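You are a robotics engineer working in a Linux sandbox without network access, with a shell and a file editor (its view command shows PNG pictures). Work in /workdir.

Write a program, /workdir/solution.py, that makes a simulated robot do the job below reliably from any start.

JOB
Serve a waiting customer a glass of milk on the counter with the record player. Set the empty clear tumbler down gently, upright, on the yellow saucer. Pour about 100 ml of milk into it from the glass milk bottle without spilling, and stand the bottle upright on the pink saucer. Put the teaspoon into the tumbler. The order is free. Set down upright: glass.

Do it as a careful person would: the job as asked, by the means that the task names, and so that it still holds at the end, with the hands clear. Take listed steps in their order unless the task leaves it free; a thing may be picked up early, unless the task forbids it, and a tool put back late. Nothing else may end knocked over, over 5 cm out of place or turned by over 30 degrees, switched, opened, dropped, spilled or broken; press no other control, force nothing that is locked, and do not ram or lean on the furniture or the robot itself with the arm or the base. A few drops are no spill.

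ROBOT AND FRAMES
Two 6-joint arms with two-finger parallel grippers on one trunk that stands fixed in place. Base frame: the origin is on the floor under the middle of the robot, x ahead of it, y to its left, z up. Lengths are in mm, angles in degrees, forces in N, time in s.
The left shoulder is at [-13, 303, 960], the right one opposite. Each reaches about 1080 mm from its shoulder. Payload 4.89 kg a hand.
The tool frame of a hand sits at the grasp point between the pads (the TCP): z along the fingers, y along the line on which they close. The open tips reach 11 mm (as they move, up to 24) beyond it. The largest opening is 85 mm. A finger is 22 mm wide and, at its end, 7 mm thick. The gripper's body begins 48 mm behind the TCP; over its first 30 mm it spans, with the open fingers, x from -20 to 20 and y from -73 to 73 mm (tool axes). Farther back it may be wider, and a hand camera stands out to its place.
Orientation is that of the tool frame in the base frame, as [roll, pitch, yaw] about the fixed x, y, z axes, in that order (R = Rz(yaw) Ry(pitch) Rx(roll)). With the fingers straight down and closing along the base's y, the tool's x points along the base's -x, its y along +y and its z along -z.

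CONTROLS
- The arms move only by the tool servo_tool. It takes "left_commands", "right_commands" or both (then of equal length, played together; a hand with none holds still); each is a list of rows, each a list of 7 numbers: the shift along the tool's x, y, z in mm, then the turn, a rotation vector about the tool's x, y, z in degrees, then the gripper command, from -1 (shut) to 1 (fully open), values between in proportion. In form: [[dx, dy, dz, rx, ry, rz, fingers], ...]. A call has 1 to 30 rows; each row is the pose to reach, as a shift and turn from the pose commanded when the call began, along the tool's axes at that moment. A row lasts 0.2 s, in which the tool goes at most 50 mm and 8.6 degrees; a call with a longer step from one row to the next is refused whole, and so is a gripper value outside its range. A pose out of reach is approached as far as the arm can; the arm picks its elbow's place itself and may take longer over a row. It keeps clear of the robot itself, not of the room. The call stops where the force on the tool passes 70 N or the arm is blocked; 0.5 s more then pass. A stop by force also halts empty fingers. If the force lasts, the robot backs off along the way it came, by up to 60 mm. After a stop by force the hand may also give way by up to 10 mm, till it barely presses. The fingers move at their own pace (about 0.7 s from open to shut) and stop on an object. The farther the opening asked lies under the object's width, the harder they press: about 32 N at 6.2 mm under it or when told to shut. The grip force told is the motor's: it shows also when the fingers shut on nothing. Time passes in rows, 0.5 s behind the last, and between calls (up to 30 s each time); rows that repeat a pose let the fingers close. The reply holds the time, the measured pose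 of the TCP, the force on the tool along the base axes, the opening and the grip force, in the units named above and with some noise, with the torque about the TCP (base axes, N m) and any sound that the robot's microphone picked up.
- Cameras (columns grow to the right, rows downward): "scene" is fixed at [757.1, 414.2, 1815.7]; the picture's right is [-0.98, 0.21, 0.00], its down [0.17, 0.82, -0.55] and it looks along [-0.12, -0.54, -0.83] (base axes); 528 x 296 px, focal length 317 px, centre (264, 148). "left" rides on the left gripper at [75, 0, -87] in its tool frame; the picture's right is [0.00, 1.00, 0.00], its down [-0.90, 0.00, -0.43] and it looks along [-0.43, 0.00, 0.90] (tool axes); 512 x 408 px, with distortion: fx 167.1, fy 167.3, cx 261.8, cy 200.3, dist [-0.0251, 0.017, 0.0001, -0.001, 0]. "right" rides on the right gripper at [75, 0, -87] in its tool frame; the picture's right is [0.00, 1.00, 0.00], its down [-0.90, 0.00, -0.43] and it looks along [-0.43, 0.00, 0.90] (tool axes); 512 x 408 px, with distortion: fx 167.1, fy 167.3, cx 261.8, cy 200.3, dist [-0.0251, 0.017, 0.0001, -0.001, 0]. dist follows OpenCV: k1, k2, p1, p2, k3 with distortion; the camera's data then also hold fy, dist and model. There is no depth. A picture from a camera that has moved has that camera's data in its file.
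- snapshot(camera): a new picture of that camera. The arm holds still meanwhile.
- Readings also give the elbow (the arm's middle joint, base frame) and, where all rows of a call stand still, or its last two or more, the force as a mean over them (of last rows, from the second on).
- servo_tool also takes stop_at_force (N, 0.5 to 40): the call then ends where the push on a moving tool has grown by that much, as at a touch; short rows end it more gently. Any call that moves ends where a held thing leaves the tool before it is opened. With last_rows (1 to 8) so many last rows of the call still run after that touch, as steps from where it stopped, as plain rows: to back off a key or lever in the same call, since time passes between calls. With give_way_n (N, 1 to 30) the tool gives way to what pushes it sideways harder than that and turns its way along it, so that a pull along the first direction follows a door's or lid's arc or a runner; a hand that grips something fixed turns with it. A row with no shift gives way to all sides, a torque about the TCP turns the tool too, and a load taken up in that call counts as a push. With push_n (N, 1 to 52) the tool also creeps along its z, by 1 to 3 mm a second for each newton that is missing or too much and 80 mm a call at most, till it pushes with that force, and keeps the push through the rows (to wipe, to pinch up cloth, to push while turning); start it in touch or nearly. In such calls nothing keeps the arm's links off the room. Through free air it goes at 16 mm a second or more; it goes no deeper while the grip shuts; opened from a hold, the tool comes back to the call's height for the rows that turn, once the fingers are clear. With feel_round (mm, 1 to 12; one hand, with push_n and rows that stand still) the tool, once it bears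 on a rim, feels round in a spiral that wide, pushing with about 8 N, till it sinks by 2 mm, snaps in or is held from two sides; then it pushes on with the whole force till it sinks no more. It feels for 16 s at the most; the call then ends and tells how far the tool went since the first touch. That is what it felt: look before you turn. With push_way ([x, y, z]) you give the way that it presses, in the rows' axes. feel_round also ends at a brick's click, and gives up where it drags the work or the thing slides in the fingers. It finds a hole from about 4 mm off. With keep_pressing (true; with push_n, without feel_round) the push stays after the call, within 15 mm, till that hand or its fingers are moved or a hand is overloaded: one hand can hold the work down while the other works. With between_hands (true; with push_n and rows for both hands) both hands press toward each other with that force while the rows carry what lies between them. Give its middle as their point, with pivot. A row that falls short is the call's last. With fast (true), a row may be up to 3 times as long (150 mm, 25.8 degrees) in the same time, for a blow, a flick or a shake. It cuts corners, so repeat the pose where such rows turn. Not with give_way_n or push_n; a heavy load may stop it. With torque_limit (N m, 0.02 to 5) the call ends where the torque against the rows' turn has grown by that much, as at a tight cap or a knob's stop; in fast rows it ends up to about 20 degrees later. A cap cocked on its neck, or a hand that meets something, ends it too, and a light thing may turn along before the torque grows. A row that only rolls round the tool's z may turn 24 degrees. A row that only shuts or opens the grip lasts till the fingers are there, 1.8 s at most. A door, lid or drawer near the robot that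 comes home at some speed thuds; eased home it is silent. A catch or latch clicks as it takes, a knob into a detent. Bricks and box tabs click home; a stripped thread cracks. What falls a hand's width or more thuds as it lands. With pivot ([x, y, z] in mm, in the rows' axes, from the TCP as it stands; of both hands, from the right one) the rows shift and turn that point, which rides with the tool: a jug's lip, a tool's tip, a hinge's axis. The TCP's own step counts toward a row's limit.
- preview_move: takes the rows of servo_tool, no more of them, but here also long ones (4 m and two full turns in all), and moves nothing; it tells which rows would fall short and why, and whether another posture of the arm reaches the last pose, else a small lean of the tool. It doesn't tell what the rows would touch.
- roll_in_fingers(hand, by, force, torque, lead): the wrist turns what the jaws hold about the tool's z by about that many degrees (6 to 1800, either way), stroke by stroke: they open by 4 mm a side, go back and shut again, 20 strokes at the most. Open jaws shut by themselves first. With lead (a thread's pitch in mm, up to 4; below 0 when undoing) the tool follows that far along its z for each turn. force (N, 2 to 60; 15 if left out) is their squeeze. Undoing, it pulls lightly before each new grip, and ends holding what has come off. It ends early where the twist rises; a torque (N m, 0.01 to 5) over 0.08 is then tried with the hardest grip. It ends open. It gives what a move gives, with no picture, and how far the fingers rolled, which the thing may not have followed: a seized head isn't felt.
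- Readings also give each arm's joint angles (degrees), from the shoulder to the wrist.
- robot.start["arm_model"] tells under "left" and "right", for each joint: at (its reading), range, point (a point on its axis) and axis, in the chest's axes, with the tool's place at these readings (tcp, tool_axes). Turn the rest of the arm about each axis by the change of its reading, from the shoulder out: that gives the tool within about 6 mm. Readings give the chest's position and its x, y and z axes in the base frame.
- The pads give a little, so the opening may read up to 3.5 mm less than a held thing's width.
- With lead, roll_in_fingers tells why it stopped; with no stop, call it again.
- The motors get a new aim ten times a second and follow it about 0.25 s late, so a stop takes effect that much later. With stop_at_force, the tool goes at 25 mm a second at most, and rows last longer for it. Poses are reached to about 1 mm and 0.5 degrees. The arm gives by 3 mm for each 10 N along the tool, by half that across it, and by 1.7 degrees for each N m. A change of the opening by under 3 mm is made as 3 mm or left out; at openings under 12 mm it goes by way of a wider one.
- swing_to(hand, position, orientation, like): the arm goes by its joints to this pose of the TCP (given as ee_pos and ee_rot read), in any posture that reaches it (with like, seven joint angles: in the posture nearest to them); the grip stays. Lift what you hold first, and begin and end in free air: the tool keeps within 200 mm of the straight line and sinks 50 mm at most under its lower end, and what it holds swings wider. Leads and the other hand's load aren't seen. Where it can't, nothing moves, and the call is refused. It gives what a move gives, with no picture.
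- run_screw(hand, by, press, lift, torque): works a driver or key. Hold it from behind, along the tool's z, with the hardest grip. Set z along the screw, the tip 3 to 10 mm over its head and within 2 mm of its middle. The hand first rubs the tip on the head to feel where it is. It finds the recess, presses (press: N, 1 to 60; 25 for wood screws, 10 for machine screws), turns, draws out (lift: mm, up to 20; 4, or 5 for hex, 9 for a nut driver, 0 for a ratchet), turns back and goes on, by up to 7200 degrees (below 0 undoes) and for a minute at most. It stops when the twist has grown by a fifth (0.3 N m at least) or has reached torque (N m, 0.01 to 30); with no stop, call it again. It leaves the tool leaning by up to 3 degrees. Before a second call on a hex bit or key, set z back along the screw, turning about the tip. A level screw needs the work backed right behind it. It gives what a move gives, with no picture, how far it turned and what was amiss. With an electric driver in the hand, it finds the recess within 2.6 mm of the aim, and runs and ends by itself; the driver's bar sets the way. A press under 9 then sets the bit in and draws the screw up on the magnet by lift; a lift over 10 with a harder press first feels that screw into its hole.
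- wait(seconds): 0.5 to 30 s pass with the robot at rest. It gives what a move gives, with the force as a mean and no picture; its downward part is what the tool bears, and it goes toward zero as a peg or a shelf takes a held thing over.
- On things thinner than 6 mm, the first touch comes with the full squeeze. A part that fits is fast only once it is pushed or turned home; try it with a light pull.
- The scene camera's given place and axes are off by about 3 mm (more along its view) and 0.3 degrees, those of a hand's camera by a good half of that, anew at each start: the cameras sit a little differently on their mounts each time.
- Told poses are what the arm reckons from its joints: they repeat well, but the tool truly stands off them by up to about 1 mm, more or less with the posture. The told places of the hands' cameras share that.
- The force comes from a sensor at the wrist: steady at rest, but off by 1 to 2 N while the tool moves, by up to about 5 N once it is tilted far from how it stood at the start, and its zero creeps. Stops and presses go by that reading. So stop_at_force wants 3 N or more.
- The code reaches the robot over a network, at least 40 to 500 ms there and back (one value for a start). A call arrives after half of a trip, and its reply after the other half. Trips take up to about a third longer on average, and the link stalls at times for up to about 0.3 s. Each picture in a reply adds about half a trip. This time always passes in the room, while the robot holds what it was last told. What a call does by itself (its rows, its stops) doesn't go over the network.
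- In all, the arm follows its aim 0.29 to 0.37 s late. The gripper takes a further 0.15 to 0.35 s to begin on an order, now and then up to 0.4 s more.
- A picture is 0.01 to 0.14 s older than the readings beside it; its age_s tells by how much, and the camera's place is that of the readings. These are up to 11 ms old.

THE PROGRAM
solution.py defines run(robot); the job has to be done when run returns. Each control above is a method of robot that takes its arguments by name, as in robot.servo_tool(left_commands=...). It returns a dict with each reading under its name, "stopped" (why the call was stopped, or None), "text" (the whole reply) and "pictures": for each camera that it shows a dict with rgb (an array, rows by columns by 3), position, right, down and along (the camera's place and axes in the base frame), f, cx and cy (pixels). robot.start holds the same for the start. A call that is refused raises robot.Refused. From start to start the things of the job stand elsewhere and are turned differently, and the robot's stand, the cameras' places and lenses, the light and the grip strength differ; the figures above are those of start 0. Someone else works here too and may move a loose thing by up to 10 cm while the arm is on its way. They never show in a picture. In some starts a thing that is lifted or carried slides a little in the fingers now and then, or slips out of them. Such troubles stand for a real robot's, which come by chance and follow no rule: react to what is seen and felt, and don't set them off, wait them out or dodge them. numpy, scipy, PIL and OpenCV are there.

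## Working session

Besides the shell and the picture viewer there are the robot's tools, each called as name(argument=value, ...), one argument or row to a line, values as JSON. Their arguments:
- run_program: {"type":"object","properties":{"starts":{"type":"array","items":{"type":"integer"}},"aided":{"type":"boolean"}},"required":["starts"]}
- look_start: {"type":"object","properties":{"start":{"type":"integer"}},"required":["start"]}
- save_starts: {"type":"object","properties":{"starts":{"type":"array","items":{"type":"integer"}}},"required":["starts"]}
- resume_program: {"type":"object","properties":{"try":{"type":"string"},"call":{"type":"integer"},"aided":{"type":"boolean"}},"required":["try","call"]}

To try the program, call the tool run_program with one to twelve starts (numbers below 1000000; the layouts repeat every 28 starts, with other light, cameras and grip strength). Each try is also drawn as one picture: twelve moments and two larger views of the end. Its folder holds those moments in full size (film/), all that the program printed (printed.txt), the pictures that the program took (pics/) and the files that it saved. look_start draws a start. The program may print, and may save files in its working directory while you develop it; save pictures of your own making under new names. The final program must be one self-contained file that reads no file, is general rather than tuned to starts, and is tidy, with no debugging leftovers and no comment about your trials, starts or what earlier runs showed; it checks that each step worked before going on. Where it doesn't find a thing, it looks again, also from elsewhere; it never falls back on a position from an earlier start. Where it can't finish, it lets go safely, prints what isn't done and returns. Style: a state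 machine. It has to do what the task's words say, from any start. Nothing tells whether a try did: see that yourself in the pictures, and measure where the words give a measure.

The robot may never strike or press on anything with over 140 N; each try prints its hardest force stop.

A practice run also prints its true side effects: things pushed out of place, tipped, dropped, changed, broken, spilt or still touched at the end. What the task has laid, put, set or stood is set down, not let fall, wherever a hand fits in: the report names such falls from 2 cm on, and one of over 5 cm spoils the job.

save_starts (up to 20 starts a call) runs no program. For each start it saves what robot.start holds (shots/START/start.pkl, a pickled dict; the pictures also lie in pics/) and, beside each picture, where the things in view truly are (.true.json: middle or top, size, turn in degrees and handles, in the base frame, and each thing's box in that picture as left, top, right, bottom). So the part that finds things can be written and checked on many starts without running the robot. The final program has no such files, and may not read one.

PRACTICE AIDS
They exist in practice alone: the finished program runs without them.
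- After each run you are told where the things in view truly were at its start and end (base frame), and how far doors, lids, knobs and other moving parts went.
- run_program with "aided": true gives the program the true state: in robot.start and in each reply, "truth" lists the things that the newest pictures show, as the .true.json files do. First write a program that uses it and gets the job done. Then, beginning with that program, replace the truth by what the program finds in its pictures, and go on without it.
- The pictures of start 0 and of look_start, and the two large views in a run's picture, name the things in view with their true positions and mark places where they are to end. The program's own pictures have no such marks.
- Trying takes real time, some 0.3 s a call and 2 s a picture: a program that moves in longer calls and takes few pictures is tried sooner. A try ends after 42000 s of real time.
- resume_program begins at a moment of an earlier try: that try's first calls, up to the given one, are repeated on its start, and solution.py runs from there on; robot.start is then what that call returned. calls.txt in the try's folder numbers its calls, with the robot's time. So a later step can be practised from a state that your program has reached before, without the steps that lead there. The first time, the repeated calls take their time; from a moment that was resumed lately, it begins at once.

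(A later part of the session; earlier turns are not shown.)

View /workdir/dev/a.png

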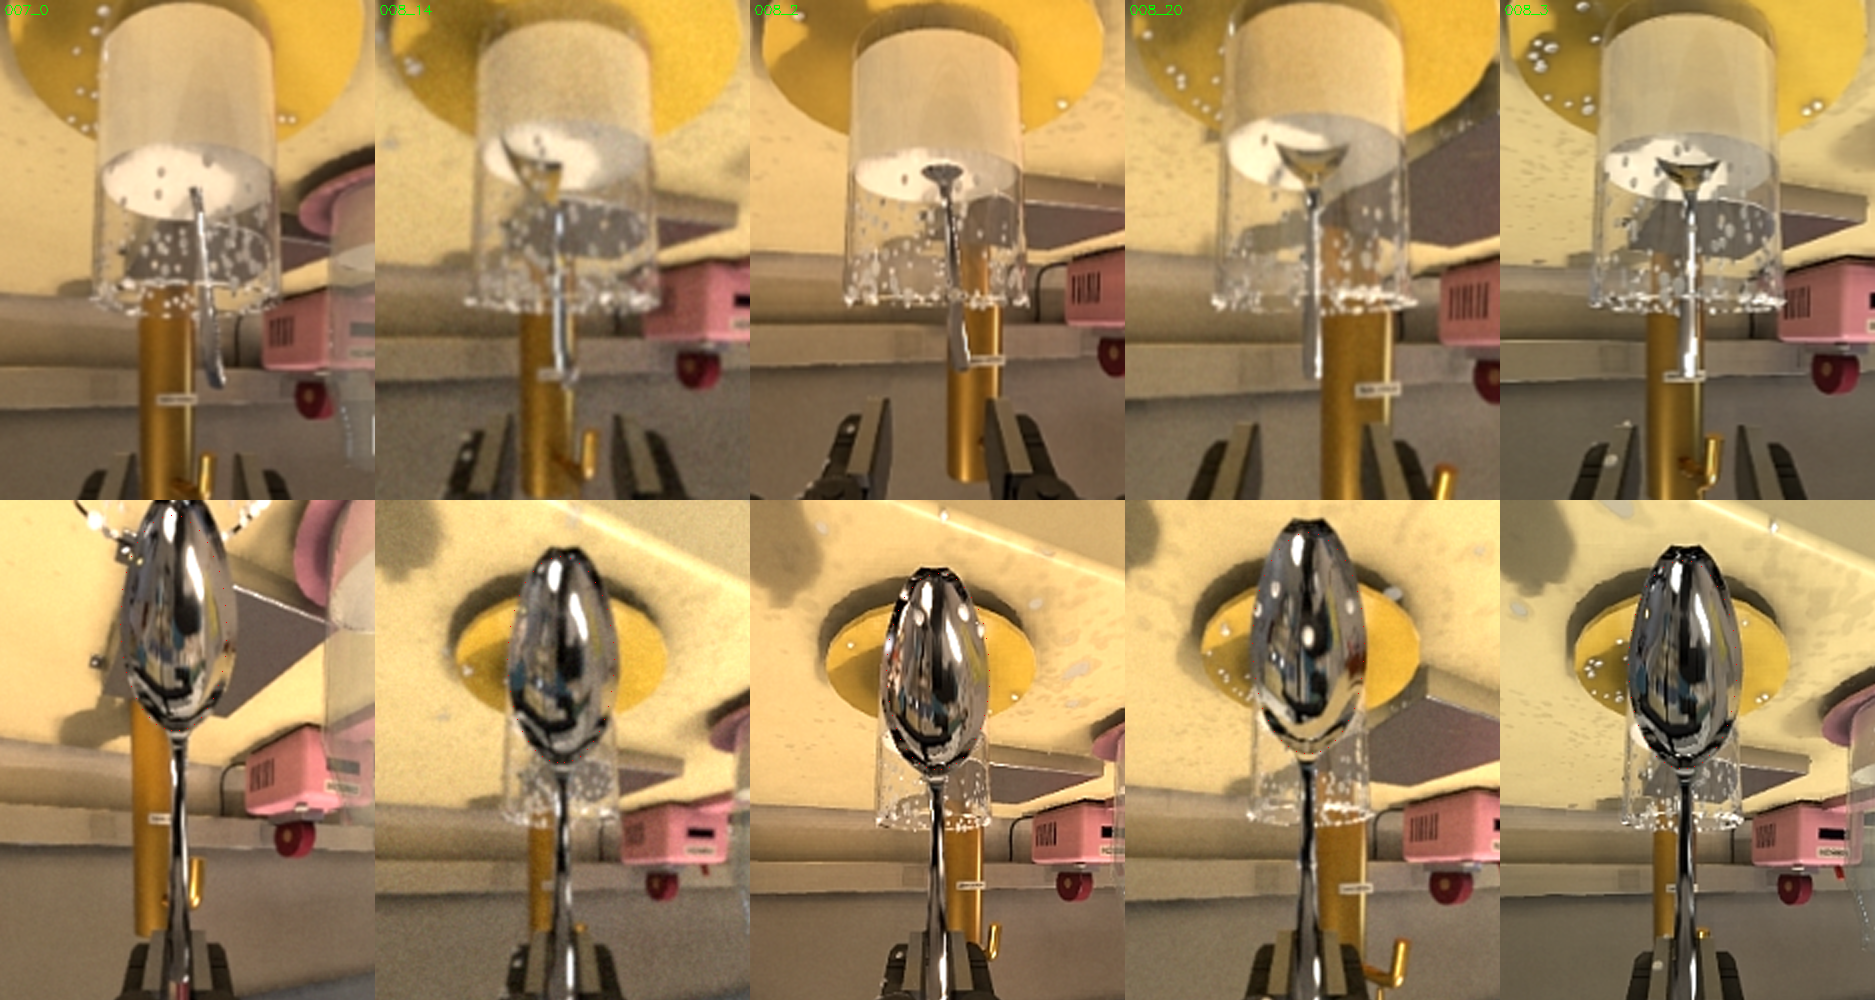

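```bash
cd /workdir/dev; wc -l src/*.py *.py; cat src/10_core.py
```

```text
   479 src/10_core.py
    41 src/15_things.py
   130 src/20_see.py
   281 src/30_plan.py
    78 src/40_drive.py
   340 src/50_job.py
    34 aid.py
    55 base.py
     7 calls.py
    22 common.py
    57 data.py
    20 ex1.py
    42 ex2.py
    33 logwrap.py
    10 mont.py
    12 multi.py
    11 ortho.py
    14 rect.py
    14 show.py
     7 snaps.py
    10 summ.py
    22 t1.py
     8 t10.py
    24 t11.py
    31 t12.py
    12 t13.py
    29 t14.py
    24 t15.py
    23 t16.py
    15 t17.py
     8 t2.py
    13 t3.py
    14 t4.py
    11 t5.py
    13 t6.py
    39 t7.py
    18 t8.py
    16 t9.py
    13 t_counter.py
    21 t_near.py
    31 t_plan.py
    11 t_survey.py
     6 t_watch.py
  2099 total
"""Serve a glass of milk: tumbler to the yellow saucer, pour, bottle to the pink saucer, spoon in.

Lengths are in mm, angles in degrees, forces in N. The right arm does the work and the
left one lends its camera. The job is a state machine; see Job at the end of the file.
"""
from collections import namedtuple
from functools import wraps

import cv2
import numpy as np
from scipy.optimize import least_squares, minimize
from scipy.spatial.transform import Rotation

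UP = np.array([0.0, 0.0, 1.0])
TOP = 900.0                      # height of the counter top


# ---------------------------------------------------------------- geometry

Pose = namedtuple("Pose", "p R")


def unit(v):
    v = np.asarray(v, float)
    return v / np.linalg.norm(v, axis=-1, keepdims=True)


def turn(axis, degrees):
    return Rotation.from_rotvec(unit(axis) * np.radians(degrees)).as_matrix()


def heading(degrees):
    return turn(UP, degrees)[:, 0]


def bearing(v):
    return float(np.degrees(np.arctan2(v[1], v[0])))


def at(xy, z):
    return np.array([xy[0], xy[1], z], float)


def apart(a, b):
    """Distance seen from above."""
    return float(np.hypot(a[0] - b[0], a[1] - b[1]))


def aim(yaw, pitch, roll=0.0):
    """Tool axes with the fingers along yaw and pitched down; at roll 0 the camera hangs below."""
    return turn(UP, yaw) @ turn([0, 1, 0], 90 + pitch) @ turn(UP, roll)


def shifted(pose, by):
    return Pose(pose.p + by, pose.R)


def backed(pose, by):
    """The pose drawn back along the fingers."""
    return Pose(pose.p - by * pose.R[:, 2], pose.R)


def between(a, b, step, swing):
    """Poses after a up to b, at most step mm and swing degrees from one another."""
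    spin = Rotation.from_matrix(a.R.T @ b.R).as_rotvec()
    count = max(1, np.linalg.norm(b.p - a.p) / step, np.degrees(np.linalg.norm(spin)) / swing)
    shares = np.linspace(0, 1, int(np.ceil(count)) + 1)[1:]
    turns = Rotation.from_rotvec(shares[:, None] * spin).as_matrix()
    return [Pose(a.p + (b.p - a.p) * s, a.R @ R) for s, R in zip(shares, turns)]


def along(stops, step, swing):
    return [pose for a, b in zip(stops, stops[1:]) for pose in between(a, b, step, swing)]


def ring(radius, count):
    angles = np.arange(count) * 2 * np.pi / count
    return radius * np.stack([np.cos(angles), np.sin(angles), np.zeros(count)], -1)


def grid(xs, ys, z):
    x, y = np.meshgrid(xs, ys, indexing="ij")
    return np.stack([x, y, np.full(x.shape, float(z))], -1)


def chain(start, end, radius, count):
    """Balls (x, y, z, radius) in a row."""
    return np.column_stack([np.linspace(start, end, count), np.full(count, float(radius))])


def carry(balls, p, R):
    """Balls given in a frame, placed at one or many poses of that frame."""
    centres = np.einsum("...ij,kj->...ki", R, balls[:, :3]) + np.asarray(p)[..., None, :]
    radii = np.broadcast_to(balls[:, 3:], centres.shape[:-1] + (1,))
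    return np.concatenate([centres, radii], -1)


# ---------------------------------------------------------------- the arms

SHOULDER = {"right": np.array([60.0, -420.0, 960.0]), "left": np.array([60.0, 420.0, 960.0])}
INWARD = {"right": 1.0, "left": -1.0}
UPPER_ARM, FOREARM, WRIST_ASIDE, WRIST_LINK, TOOL = 425.0, 392.2, 133.8, 100.0, 242.1
JOINT_RANGES = np.array([[-168, 168], [-93, 110], [6, 160], [-63, 270], [-168, 168], [-172, 172]])
WRIST_UNDER, WRIST_OVER = 1, -1  # the two postures: which side of a level hand the wrist is on
FULL_OPENING = 85.0


def solve_arm(hand, p, R, posture):
    """Joint angles for tool poses, whether the arm reaches them, and balls around its links."""
    side, base, z = INWARD[hand], SHOULDER[hand], R[..., 2]
    wrist = p - TOOL * z - base
    pan = np.arctan2(wrist[..., 1], wrist[..., 0]) - np.arcsin(np.clip(
        side * WRIST_ASIDE / np.hypot(wrist[..., 0], wrist[..., 1]), -1, 1))
    out = np.stack([np.cos(pan), np.sin(pan), np.zeros_like(pan)], -1)
    inward = side * np.cross(UP, out)

    def lean(angle):
        return np.sin(angle)[..., None] * out + np.cos(angle)[..., None] * UP

    def dot(a, b):
        return (a * b).sum(-1)

    bend = posture * np.arccos(np.clip(dot(inward, z), -1, 1))
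    link_angle = np.arctan2(posture * dot(z, out), posture * z[..., 2]) - np.pi / 2
    link = lean(link_angle)
    knee = wrist - WRIST_LINK * link
    far, high = dot(knee, out), knee[..., 2]
    elbow = np.arccos(np.clip((far ** 2 + high ** 2 - UPPER_ARM ** 2 - FOREARM ** 2)
                              / (2 * UPPER_ARM * FOREARM), -1, 1))
    lift = np.arctan2(far, high) - np.arctan2(FOREARM * np.sin(elbow),
                                              UPPER_ARM + FOREARM * np.cos(elbow))
    roll = side * np.arctan2(dot(np.cross(-link, R[..., 0]), z), dot(-link, R[..., 0]))
    joints = np.degrees(np.stack([side * pan, lift, elbow, lift + elbow - link_angle + np.pi / 2,
                                  bend, roll], -1))
    joints[..., 3] = (joints[..., 3] + 76) % 360 - 76
    reached = ((joints > JOINT_RANGES[:, 0]) & (joints < JOINT_RANGES[:, 1])).all(-1)
    reached &= np.abs(np.sin(bend)) > 0.35

    upper, lower = UPPER_ARM * lean(lift), FOREARM * lean(lift + elbow)
    parts = [(upper * s + 138 * inward, 60) for s in (0.4, 0.6, 0.8, 1.0)]
    parts += [(upper + s * inward, 64) for s in (0, 70)]
    parts += [(upper + lower * s + 7 * inward, 44) for s in np.linspace(0.15, 1, 9)]
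    parts += [(upper + lower + s * inward, 44) for s in (-25, 45, 90)]
    parts += [(knee + s * link, 44) for s in (-30, 10, 55)]
    balls = np.stack([np.concatenate([base + centre, np.full(pan.shape + (1,), float(radius))], -1)
                      for centre, radius in parts], -2)
    return joints, reached, balls


def finger_tips(opening):
    """How far the finger tips reach beyond the TCP; they advance on their links as they shut."""
    return np.sqrt(57.2 ** 2 - (opening / 2 - 5.5) ** 2) - 32.7


def hand_balls(opening):
    """Balls around the gripper, in the tool frame; the camera's two come last."""
    half, tip = opening / 2, finger_tips(opening)
    parts = [chain([0, 0, -282], [0, 0, -128], 42, 6), chain([0, -22, -100], [0, 22, -100], 26, 3),
             chain([0, -22, -68], [0, 22, -68], 20, 3), chain([-42, -8, -105], [-42, 8, -105], 20, 2)]
    for s in (-1, 1):
        parts += [chain([0, s * (42 + half / 5), tip - 92], [0, s * (half + 16), tip - 66], 16, 2),
                  chain([0, s * 28, -62], [0, s * (half + 6), tip - 48], 19, 2)]
        for x in (-6, 6):
            parts += [chain([x, s * (half + 23), tip - 52], [x, s * (half + 8), tip - 35], 9, 3),
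                      chain([x, s * (half + 3.5), tip - 24], [x, s * (half + 3.5), tip - 5], 5.5, 3)]
    return np.vstack(parts + [[[55, 0, -116, 12], [83, 0, -104, 23]]])


# ---------------------------------------------------------------- pictures

DIRECTIONS = 12


class View:
    """A picture with its camera, and how far each pixel sees before a known blocker."""

    def __init__(self, picture, blockers):
        self.rgb = np.asarray(picture["rgb"], np.float32)
        self.eye = np.array(picture["position"], float)
        self.axes = np.array([picture["right"], picture["down"], picture["along"]], float)
        self.focal = np.array([picture["f"], picture.get("fy", picture["f"])], float)
        self.centre = np.array([picture["cx"], picture["cy"]], float) - 0.5
        self.dist = np.array(picture.get("dist", np.zeros(5)), float)
        self.free = self.sight(blockers)
        self.cache = {}

    def rays(self, pixels):
        flat = ((np.reshape(pixels, (-1, 1, 2)) - self.centre) / self.focal).astype(float)
        flat = cv2.undistortPoints(flat, np.eye(3), self.dist)[:, 0]
        return unit(np.column_stack([flat, np.ones(len(flat))]) @ self.axes)

    def sight(self, blockers):
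        rows, columns = self.rgb.shape[:2]
        pixels = grid(np.arange(1.5, columns, 4), np.arange(1.5, rows, 4), 0)[..., :2]
        offsets = blockers[:, :3] - self.eye
        ahead = self.rays(pixels) @ offsets.T
        hit = (ahead > 0) & ((offsets ** 2).sum(1) - ahead ** 2 < blockers[:, 3] ** 2)
        free = np.where(hit, ahead, 1e4).min(1).reshape(pixels.shape[:2]).T.astype(np.float32)
        free = cv2.erode(free, np.ones((3, 3)))
        return cv2.resize(free, (columns, rows), interpolation=cv2.INTER_NEAREST)

    def project(self, points):
        """The pixels at which points appear, and which of the points are in plain sight."""
        x, y, z = np.tensordot(self.axes, points - self.eye, (1, -1)).astype(np.float32)
        distance, z = np.sqrt(x * x + y * y + z * z), np.maximum(z, 1e-3)
        x, y = np.clip(x / z, -3, 3), np.clip(y / z, -3, 3)
        k1, k2, p1, p2, k3, fx, fy, cx, cy = map(float, [*self.dist, *self.focal, *self.centre])
        r = x * x + y * y
        gain = 1 + r * (k1 + r * (k2 + r * k3)) + 2 * (p1 * y + p2 * x)
        pixels = np.stack([(x * gain + p2 * r) * fx + cx, (y * gain + p1 * r) * fy + cy], -1)
        return pixels, distance < sample(self.free, pixels, cv2.INTER_NEAREST)

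    def read(self, image, points):
        """The image's values where the points appear, and which of them are in plain sight."""
        pixels, visible = self.project(points)
        return sample(image, pixels), visible


def per_view(function):
    """Work out an image derived from a view only once."""
    @wraps(function)
    def cached(view):
        if function not in view.cache:
            view.cache[function] = function(view)
        return view.cache[function]
    return cached


def sample(image, pixels, way=cv2.INTER_LINEAR):
    flat = np.reshape(pixels, (-1, 2)).astype(np.float32)
    padded = np.pad(flat, ((0, -len(flat) % 1024), (0, 0))).reshape(-1, 1024, 2)
    values = cv2.remap(image, padded, None, way).reshape((-1,) + image.shape[2:])
    return values[:len(flat)].reshape(np.shape(pixels)[:-1] + image.shape[2:])


def blur(image, sigma):
    return cv2.GaussianBlur(image, (0, 0), sigma)


@per_view
def line_maps(view):
    """For each direction across a line, how much each pixel looks like lying on such a line."""
    shade = np.log(view.rgb.mean(2) + 25)
    x, y = np.meshgrid(np.arange(-6, 7), np.arange(-6, 7))
    maps = []
    for angle in np.arange(DIRECTIONS) * np.pi / DIRECTIONS:
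        across = (x * np.cos(angle) + y * np.sin(angle)) / 1.1
        bell = np.exp(-across ** 2 / 2 - (y * np.cos(angle) - x * np.sin(angle)) ** 2 / 10)
        ridge = bell * (across ** 2 - (bell * across ** 2).sum() / bell.sum())
        strength = np.hypot(*(cv2.filter2D(shade, -1, kernel / bell.sum())
                              for kernel in (ridge, 0.7 * bell * across)))
        maps.append(strength / (strength + 0.01 + blur(strength, 2.5)))
    clutter = blur(np.mean(maps, 0), 3)
    return np.vstack([line - clutter for line in maps])


@per_view
def blueness(view):
    """Shade hardly changes this. Glass, milk, steel and pink are bluer than the counter."""
    return np.log(blur(view.rgb, 0.9) + 12) @ np.float32([-0.6, -0.4, 1])


@per_view
def blue_slope(view):
    """The way in which the picture grows bluer, at about unit length on a clear edge."""
    slope = np.dstack(np.gradient(blueness(view))[::-1])
    size = np.linalg.norm(slope, axis=-1)
    return slope / (size + 0.004 + blur(size, 2.5))[..., None]


def trace(view, curves):
    """The pixels of curves, the directions to their left, and which pixels are in sight."""
    pixels, visible = view.project(curves)
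    steps = np.gradient(pixels, axis=1)
    return pixels, steps[..., ::-1] * [1, -1] / (np.linalg.norm(steps, axis=-1)[..., None] + 1e-6), visible


def lines(view, curves):
    """How well a line in the picture follows each curve."""
    pixels, across, visible = trace(view, curves)
    direction = np.round(np.arctan2(across[..., 1], across[..., 0]) / np.pi * DIRECTIONS) % DIRECTIONS
    pixels[..., 1] += direction * len(view.rgb)
    return (sample(line_maps(view), pixels) * visible).mean(1)


def bluer(view, curves):
    """How surely the picture is bluer to the left of each curve than to its right."""
    pixels, across, visible = trace(view, curves)
    return ((sample(blue_slope(view), pixels) * across).sum(-1) * visible).mean(1)


def climb(score, start, steps, rounds=4):
    """The nearby best of a score that rates many parameter sets at once; also that score."""
    stencil = (np.array(list(np.ndindex((3,) * len(start)))) - 1) * steps
    best = np.array(start, float)
    for scale in 0.5 ** np.arange(rounds):
        for _ in range(4):
            scores = score(best + scale * stencil)
            best = best + scale * stencil[scores.argmax()]
            if scores.argmax() == len(stencil) // 2:
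                break
    return best, scores.max()


def best_of(score, candidates, steps, tries=4):
    """Climb from the best few candidates that lie well apart; the best result and its score."""
    scores = np.concatenate([score(part) for part in np.array_split(candidates, len(candidates) // 4000 + 1)])
    results = []
    for _ in range(tries):
        start = candidates[scores.argmax()]
        results.append(climb(score, start, steps))
        scores[(np.abs(candidates - start) <= 4 * np.array(steps)).all(1)] = -np.inf
    return max(results, key=lambda result: result[1])


def combinations(*values):
    return np.stack(np.meshgrid(*values, indexing="ij"), -1).reshape(-1, len(values))


# Edges of the open gripper that its camera sees against a lighter ground: from, to, and outward.
GRIPPER_EDGES = np.array([[[7, 42.6, 9.9], [-7, 42.6, 9.9], [0, -1, 0]],
                          [[-10.4, 42.6, 5], [-10.4, 42.6, -21], [0, -1, 0]],
                          [[8.7, 43.6, 9.9], [8.7, 45.6, 9.9], [0, 0, 1]],
                          [[8.3, 9, -48], [8.3, 14, -48], [0, 0, 0.7]],
                          [[17, 31.5, -47], [17, 21, -60], [0, -0.6, 0]]])


def camera_shift(view, pose):
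    """How far a hand camera sits from its told place, in the tool frame, going by the open fingers."""
    shade = blur(np.log(view.rgb.mean(2) + 15), 0.8)
    edges = np.vstack([GRIPPER_EDGES, GRIPPER_EDGES * [1, -1, 1]])
    points = np.linspace(edges[:, 0], edges[:, 1], 10)

    def contrast(shifts):
        outside, inside = (view.read(shade, pose.p + (points + side * edges[:, 2] - shifts[:, None, None])
                                     @ pose.R.T)[0] for side in (1, -1))
        return np.clip(outside - inside, -0.2, 2).mean((1, 2)) - 0.001 * (shifts ** 2).sum(1)

    return best_of(contrast, combinations(*[np.arange(-6, 6.1, 1)] * 3), [0.5] * 3)[0]


# ---------------------------------------------------------------- the counter

# The counter's own frame: x from its front edge to the wall, y to the left of the tap's middle.
DEPTH, RIGHT_END = 615.0, -905.0
PLAYER = [140, 490, -830, -410, TOP, 961]            # boxes: from and to in x, y and z
TRAY = [195, 375, -80, 80, TOP, 921]
FIXED_BOXES = np.array([
    PLAYER,
    [145, 182, -450, -420, TOP, 990],                # power switch
    [115, 490, -830, -705, TOP, 1035],               # tone arm and speed dial
    [190, 378, -95, 95, TOP, 923],                   # drip tray with its feet
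    [272, 415, -12, 12, 1095, 1168],                 # spout
    [350, DEPTH, 185, 350, TOP, 1080],               # ribbon machine
    [80, DEPTH, 225, 2000, TOP, 965],                # its table, and the things beyond
    [DEPTH - 25, 2000, -2000, 2000, 0, 3000],        # back wall with its rail
    [-150, 2000, -2000, RIGHT_END + 90, 1030, 1400],  # towel rail
    [-250, 2000, -2000, RIGHT_END, 0, 3000],         # side wall
    [335, 2000, -2000, 2000, 1355, 3000],            # shelf
], float)
FIXED_POSTS = np.array([                             # upright cylinders: x, y, radius, from and to in z
    [320, -580, 152, TOP, 977],                      # platter
    [415, 0, 38, TOP, 1202],                         # tap
    [325, 0, 16, 1150, 1300],                        # its handle
], float)
SLAB = np.array([[0, DEPTH, RIGHT_END, 2000, 0, TOP]], float)


def within(points, box, margin=0.0):
    x, y = points[..., 0], points[..., 1]
    return ((x > box[0] - margin) & (x < box[1] + margin)
            & (y > box[2] - margin) & (y < box[3] + margin))


def box_gaps(balls, boxes):
    middles, halves = (boxes[:, ::2] + boxes[:, 1::2]) / 2, (boxes[:, 1::2] - boxes[:, ::2]) / 2
    over = np.abs(balls[..., None, :3] - middles) - halves
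    gaps = np.linalg.norm(np.maximum(over, 0), axis=-1) + np.minimum(over.max(-1), 0)
    return gaps.min(-1) - balls[..., 3]


def post_gaps(balls, posts):
    aside = np.linalg.norm(balls[..., None, :2] - posts[:, :2], axis=-1) - posts[:, 2]
    over = np.maximum(balls[..., None, 2] - posts[:, 4], posts[:, 3] - balls[..., None, 2])
    gaps = np.hypot(np.maximum(aside, 0), np.maximum(over, 0)) + np.minimum(np.maximum(aside, over), 0)
    return gaps.min(-1) - balls[..., 3]


class Counter:
    """Where the counter stands in the base frame."""

    def __init__(self, x, y, yaw):
        self.origin, self.yaw, self.R = np.array([x, y, 0.0]), yaw, turn(UP, yaw)

    def to_base(self, points):
        return np.asarray(points, float) @ self.R.T + self.origin

    def to_own(self, points):
        return (np.asarray(points, float) - self.origin) @ self.R

    def gaps(self, balls):
        """Room between each ball and the furniture."""
        own = np.concatenate([self.to_own(balls[..., :3]), balls[..., 3:]], -1)
        return np.minimum(box_gaps(own, np.vstack([FIXED_BOXES, SLAB])), post_gaps(own, FIXED_POSTS))

    def bare(self, points, margin):
        """Which points lie over free counter top, a margin from all that is fixed on it."""
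        own = self.to_own(points)
        balls = np.concatenate([own[..., :2], np.broadcast_to([TOP + 5, 0], own[..., :2].shape)], -1)
        room = np.minimum(box_gaps(balls, FIXED_BOXES), post_gaps(balls, FIXED_POSTS))
        return (room > margin) & (own[..., 0] > margin)

    def blockers(self):
        """Balls that stand for the tap in pictures."""
        return carry(np.vstack([chain([415, 0, 930], [415, 0, 1175], 42, 9),
                                chain([325, 0, 1160], [325, 0, 1290], 15, 8),
                                chain([285, 0, 1105], [290, 0, 1150], 14, 3),
                                chain([300, 0, 1152], [380, 0, 1152], 14, 5)]), self.origin, self.R)


@per_view
def yellowness(view):
    """+1 where the picture has the counter's yellow, -1 where it is as grey as most of the room."""
    lit = blueness(view)[view.rgb.mean(2) > 0.5 * view.rgb.mean()]
    yellow, grey = np.percentile(lit, [8, 70])
    return np.clip(4 - 8 * (blueness(view) - yellow) / (grey - yellow), -1, 1).astype(np.float32)


def counter_pattern(step):
    """Levels of points on and about the counter, each with +1 (yellow), -1 (not so) or 0."""
    xs, ys = np.arange(-80 + step / 2, 540, step), np.arange(-800 + step / 2, 200, step)
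    flat = grid(xs, ys, TOP)
    front = within(flat, [0, 80, -800, 200]) * 1.0 - within(flat, [-80, 0, -800, 200])
    beside = within(flat, [80, 540, -370, -80]) * 0.5 + within(flat, [195, 375, 80, 160]) * 0.5
    return [(flat, front + beside), (grid(xs, ys, TRAY[5]), within(flat, TRAY) * -1.5),
            (grid(xs, ys, PLAYER[5]), within(flat, PLAYER) * -0.5)]


def find_counter(views):
    """The counter's place, from its front edge, the record player and the drip tray; or None."""
    def seen(points):
        readings = [view.read(yellowness(view), points) for view in views]
        total = sum(np.where(visible, value, 0) for value, visible in readings)
        return (total / np.maximum(sum(visible for _, visible in readings), 1)).astype(np.float32)

    step, best = 20.0, (-np.inf,)
    pattern = counter_pattern(step)
    xs, ys = np.arange(200, 1500, step), np.arange(-1500, 1000, step)
    for yaw in np.arange(-90, 90.1, 3):
        R = turn(UP, yaw)
        fit = sum(cv2.matchTemplate(seen(grid(xs, ys, points[0, 0, 2]) @ R.T),
                                    weights.astype(np.float32), cv2.TM_CCORR)
                  for points, weights in pattern)
        i, j = np.unravel_index(fit.argmax(), fit.shape)
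        origin = R @ at([xs[i], ys[j]] - pattern[0][0][0, 0, :2], 0)
        best = max(best, (fit[i, j], origin[0], origin[1], yaw))
    if best[0] < 0.5 * sum(np.abs(weights).sum() for _, weights in pattern):
        return None
    return refine_counter(views, Counter(*best[1:]), 24, 3)


def refine_counter(views, counter, reach, swing):
    """The counter's place more exactly, from the edges of its front, the tray and the record player."""
    middle = np.array([200.0, -300.0, 0.0])
    tray = [[191, -77, 914], [369, -77, 914], [369, 79, 914], [191, 79, 914], [191, -77, 914]]
    curves = [np.linspace(a, b, 12)[1:-1] for a, b in zip(tray, tray[1:])]
    curves += [np.linspace([4, -800, 882], [4, 400, 882], 40), ring(149.5, 40) + [319.5, -581, 972],
               np.linspace([160, -410.5, 917], [470, -410.5, 917], 20)]

    def score(moves):
        turns = Rotation.from_rotvec(-np.radians(moves[:, 2:]) * UP).as_matrix()
        placed = [counter.to_base((curve - middle) @ turns + middle + (moves * [1, 1, 0])[:, None])
                  for curve in curves]
        return sum(bluer(view, curve) * np.sqrt(curve.shape[1]) for view in views for curve in placed)

    offsets = np.linspace(-reach, reach, 13)
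    (x, y, yaw), _ = best_of(score, combinations(offsets, offsets, np.linspace(-swing, swing, 9)),
                             [reach / 12, reach / 12, swing / 8])
    return Counter(*counter.to_base(middle + [x, y, 0] - turn(UP, yaw) @ middle)[:2], counter.yaw + yaw)
```

```bash
cd /workdir/dev; cat src/15_things.py src/20_see.py
```

```text
# ---------------------------------------------------------------- the things

# A thing is a Pose. Standing things have their origin under their axis; the spoon has it
# at the tip of the bowl, with z along the handle.
GLASS_HEIGHT, GLASS_FLOOR, BOTTLE_HEIGHT = 90.5, 6.0, 176.0
PROFILES = {"glass": [(0, 30.8), (GLASS_HEIGHT, 35.8)],              # (height, outer radius)
            "bottle": [(0, 40.0), (119.5, 40.0), (160, 27.2), (BOTTLE_HEIGHT, 27.2)]}
SAUCERS = ("yellow saucer", "pink saucer")
SAUCER_RADIUS, SAUCER_HEIGHT = 60.0, 14.0
PROFILES.update(dict.fromkeys(SAUCERS, [(0, 35.0), (SAUCER_HEIGHT, SAUCER_RADIUS)]))
SEATS = {"glass": 5.0, "bottle": 7.0}    # how high a foot stands in a saucer
MOST_SHIFT = 160.0                       # how far from its last place a thing is looked for
SPOON_LENGTH = 140.0


def radius_of(name, heights):
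    return np.interp(heights, *zip(*PROFILES[name]))


def standing(xy, z=TOP):
    return Pose(at(xy, z), np.eye(3))


def lying(middle, yaw):
    """A spoon on the counter, its handle pointing along yaw."""
    return Pose(at(middle, TOP + 6) - SPOON_LENGTH / 2 * heading(yaw), aim(yaw, 0))


def kept_at(tilt):
    """How many ml stay in the bottle when it is tipped by so many degrees."""
    heights = np.arange(5.5, BOTTLE_HEIGHT)
    radii = radius_of("bottle", heights) - 2.5
    surface = np.clip((radii[-1] - (BOTTLE_HEIGHT - heights) / np.tan(np.radians(tilt))) / radii, -1, 1)
    return ((np.arccos(surface) - surface * np.sqrt(1 - surface ** 2)) * radii ** 2).sum() / 1000


def tilt_keeping(ml):
    tilts = np.arange(99.0, 40, -1)
    return float(np.interp(ml, [kept_at(tilt) for tilt in tilts], tilts))


# ---------------------------------------------------------------- seeing round things

LEAST_SCORES = {"glass": 0.0, "bottle": 0.0, "yellow saucer": 0.0, "pink saucer": 0.0, "spoon": 0.0}


class Outline:
    """The curves by which a round thing shows in a view, for many poses of it at once."""

    def __init__(self, name, view, feet, axes):
        self.name, self.feet = name, feet[:, None]
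        self.axes = np.broadcast_to(axes, feet.shape)[:, None]
        offset = view.eye - self.feet
        self.eye_height = (offset * self.axes).sum(-1)
        level = offset - self.eye_height[..., None] * self.axes
        self.eye_distance = np.linalg.norm(level, axis=-1)
        self.frames = np.concatenate([unit(level), np.cross(self.axes, unit(level)), self.axes], 1)

    def points(self, angles, heights, inset=0.0):
        """Points on the wall; the angles count round the axis from the camera's side."""
        radii = radius_of(self.name, heights) - inset
        own = np.broadcast_arrays(radii * np.cos(angles), radii * np.sin(angles), heights)
        return self.feet + np.stack(own, -1) @ self.frames

    def grazing(self, heights):
        """The angles at which the wall is seen edge on."""
        slopes = radius_of(self.name, heights + 0.5) - radius_of(self.name, heights - 0.5)
        reach = radius_of(self.name, heights) + slopes * (self.eye_height - heights)
        return np.arccos(np.clip(reach / self.eye_distance, -0.95, 0.95))

    def sides(self, low, high, count, inset=0.0):
        heights = np.linspace(low, high, count)
        return [self.points(sign * self.grazing(h), h, inset) for sign, h in ((1, heights), (-1, heights[::-1]))]

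    def near_arc(self, height, count, inset=0.0):
        return self.points(self.grazing(height) * np.linspace(-0.9, 0.9, count), height, inset)

    def far_arc(self, height, count, inset=0.0):
        return self.points(np.pi + (np.pi - self.grazing(height)) * np.linspace(-0.9, 0.9, count),
                           height, inset)


def likeness(name, view, feet, axes=UP):
    """How much the view looks like having a round thing at each pose: about 1 if so, 0 if not."""
    shape = Outline(name, view, feet, axes)
    if name in SAUCERS:
        rim = shape.points(np.linspace(-3, 3, 24), SAUCER_HEIGHT)
        return bluer(view, rim) * (1.8 if name == "pink saucer" else -1.8)
    if name == "glass":
        curves = [*shape.sides(8, 84, 7), shape.near_arc(GLASS_HEIGHT, 11, 1), shape.far_arc(GLASS_HEIGHT, 11, 1),
                  shape.near_arc(0, 7), shape.far_arc(GLASS_FLOOR, 7, 2)]
        return np.array([1.3, 1.3, 1.5, 1.5, 1, 1]) @ [lines(view, curve) for curve in curves]
    curves = [*shape.sides(5, 114, 8), *shape.sides(124, 172, 6), shape.far_arc(BOTTLE_HEIGHT, 8),
              shape.near_arc(0, 8)]
    return sum(0.3 * bluer(view, curve) + 0.6 * lines(view, curve) for curve in curves)


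def search_area(counter, near, step):
    """Points on the counter top: about a place where a thing was, or wherever things may stand."""
    if near is None:
        return counter.to_base(grid(np.arange(-20, DEPTH, step), np.arange(-720, 230, step), TOP))
    offsets = np.arange(-MOST_SHIFT, MOST_SHIFT + 1, step)
    return at(near, 0) + grid(offsets, offsets, TOP) @ counter.R.T


def foot_heights(name, places, things):
    """How high a thing's foot is at some places: on a saucer or on the counter."""
    heights = np.full(len(places), TOP)
    for saucer in (things[other] for other in SAUCERS if other in things and name not in SAUCERS):
        heights[np.linalg.norm(places - saucer.p[:2], axis=1) < SAUCER_RADIUS + 10] = TOP + SEATS[name]
    return heights


def find_round(name, views, counter, things, near=None):
    """A saucer, the glass or the bottle, standing on the counter: its pose, and how sure that is."""
    def score(places):
        feet = np.column_stack([places, foot_heights(name, places, things)])
        return sum(likeness(name, view, feet) for view in views) / np.sqrt(len(views))

    step = 4.0 if name in SAUCERS else 3.0 if near is None else 2.0
    places = search_area(counter, near, step).reshape(-1, 3)
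    places = places[counter.bare(places, 20), :2]
    for other in {"glass", "bottle"} & set(things) - {name} if name not in SAUCERS else ():
        places = places[np.linalg.norm(places - things[other].p[:2], axis=1) > 60]
    place, sureness = best_of(score, places, [step / 2] * 2)
    return standing(place, foot_heights(name, place[None], things)[0]), sureness


# ---------------------------------------------------------------- seeing the spoon

def spoon_shape(lengthwise, crosswise):
    """Which points, counted from the tip of the bowl, belong to the spoon."""
    bowl = ((lengthwise - 22.5) / 22.5) ** 2 + (crosswise / 14) ** 2 < 1
    handle = (lengthwise > 40) & (lengthwise < SPOON_LENGTH) & (np.abs(crosswise) < 1 + lengthwise / 40)
    return bowl, handle


def spoon_template(yaw, step):
    """Weights that favour a spoon, with its handle along yaw, and bare counter all round it."""
    offsets = np.arange(-42, 43) * 2.0 if step == 2 else np.arange(-84, 85) * 1.0
    points = grid(offsets, offsets, 0) @ turn(UP, yaw)
    weights = 0
    for part in spoon_shape(points[..., 0] + SPOON_LENGTH / 2, points[..., 1]):
        inside = blur(part.astype(np.float32), 1.2 / step)
        around = np.clip(4 * blur(part.astype(np.float32), 5 / step), 0, 1) * (1 - inside)
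        weights = weights + (inside / inside.sum() - around / around.sum())
    return weights.astype(np.float32)


def find_spoon(views, counter, near=None):
    """The spoon lying on the counter: its pose, and how sure that is."""
    step = 2.0
    points = search_area(counter, near, step) + 6 * UP
    bare = counter.bare(points, 3)
    total, count = np.zeros((2,) + bare.shape, np.float32)
    for view in views:
        blue, visible = view.read(blueness(view), points)
        if (visible & bare).sum() > 500:
            levels = np.clip((blue - np.median(blue[visible & bare])) * 200 + 100, 0, 255).astype(np.uint8)
            levels[~(visible & bare)] = 100
            above = levels.astype(np.float32) - cv2.medianBlur(levels, 31)
            weight = (visible & bare) / ((points - view.eye) ** 2).sum(-1)
            total, count = total + weight * np.clip(above / 30, -0.3, 1), count + weight
    steel = (total / (count + 1e-9)).astype(np.float32)
    best = (-np.inf,)
    for yaw in np.arange(0, 360, 3.0):
        fit = cv2.filter2D(steel, -1, spoon_template(yaw, step), borderType=cv2.BORDER_CONSTANT)
        best = max(best, (fit.max(), fit.argmax(), yaw))
    return lying(points.reshape(-1, 3)[best[1]], counter.yaw + best[2]), best[0]
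```

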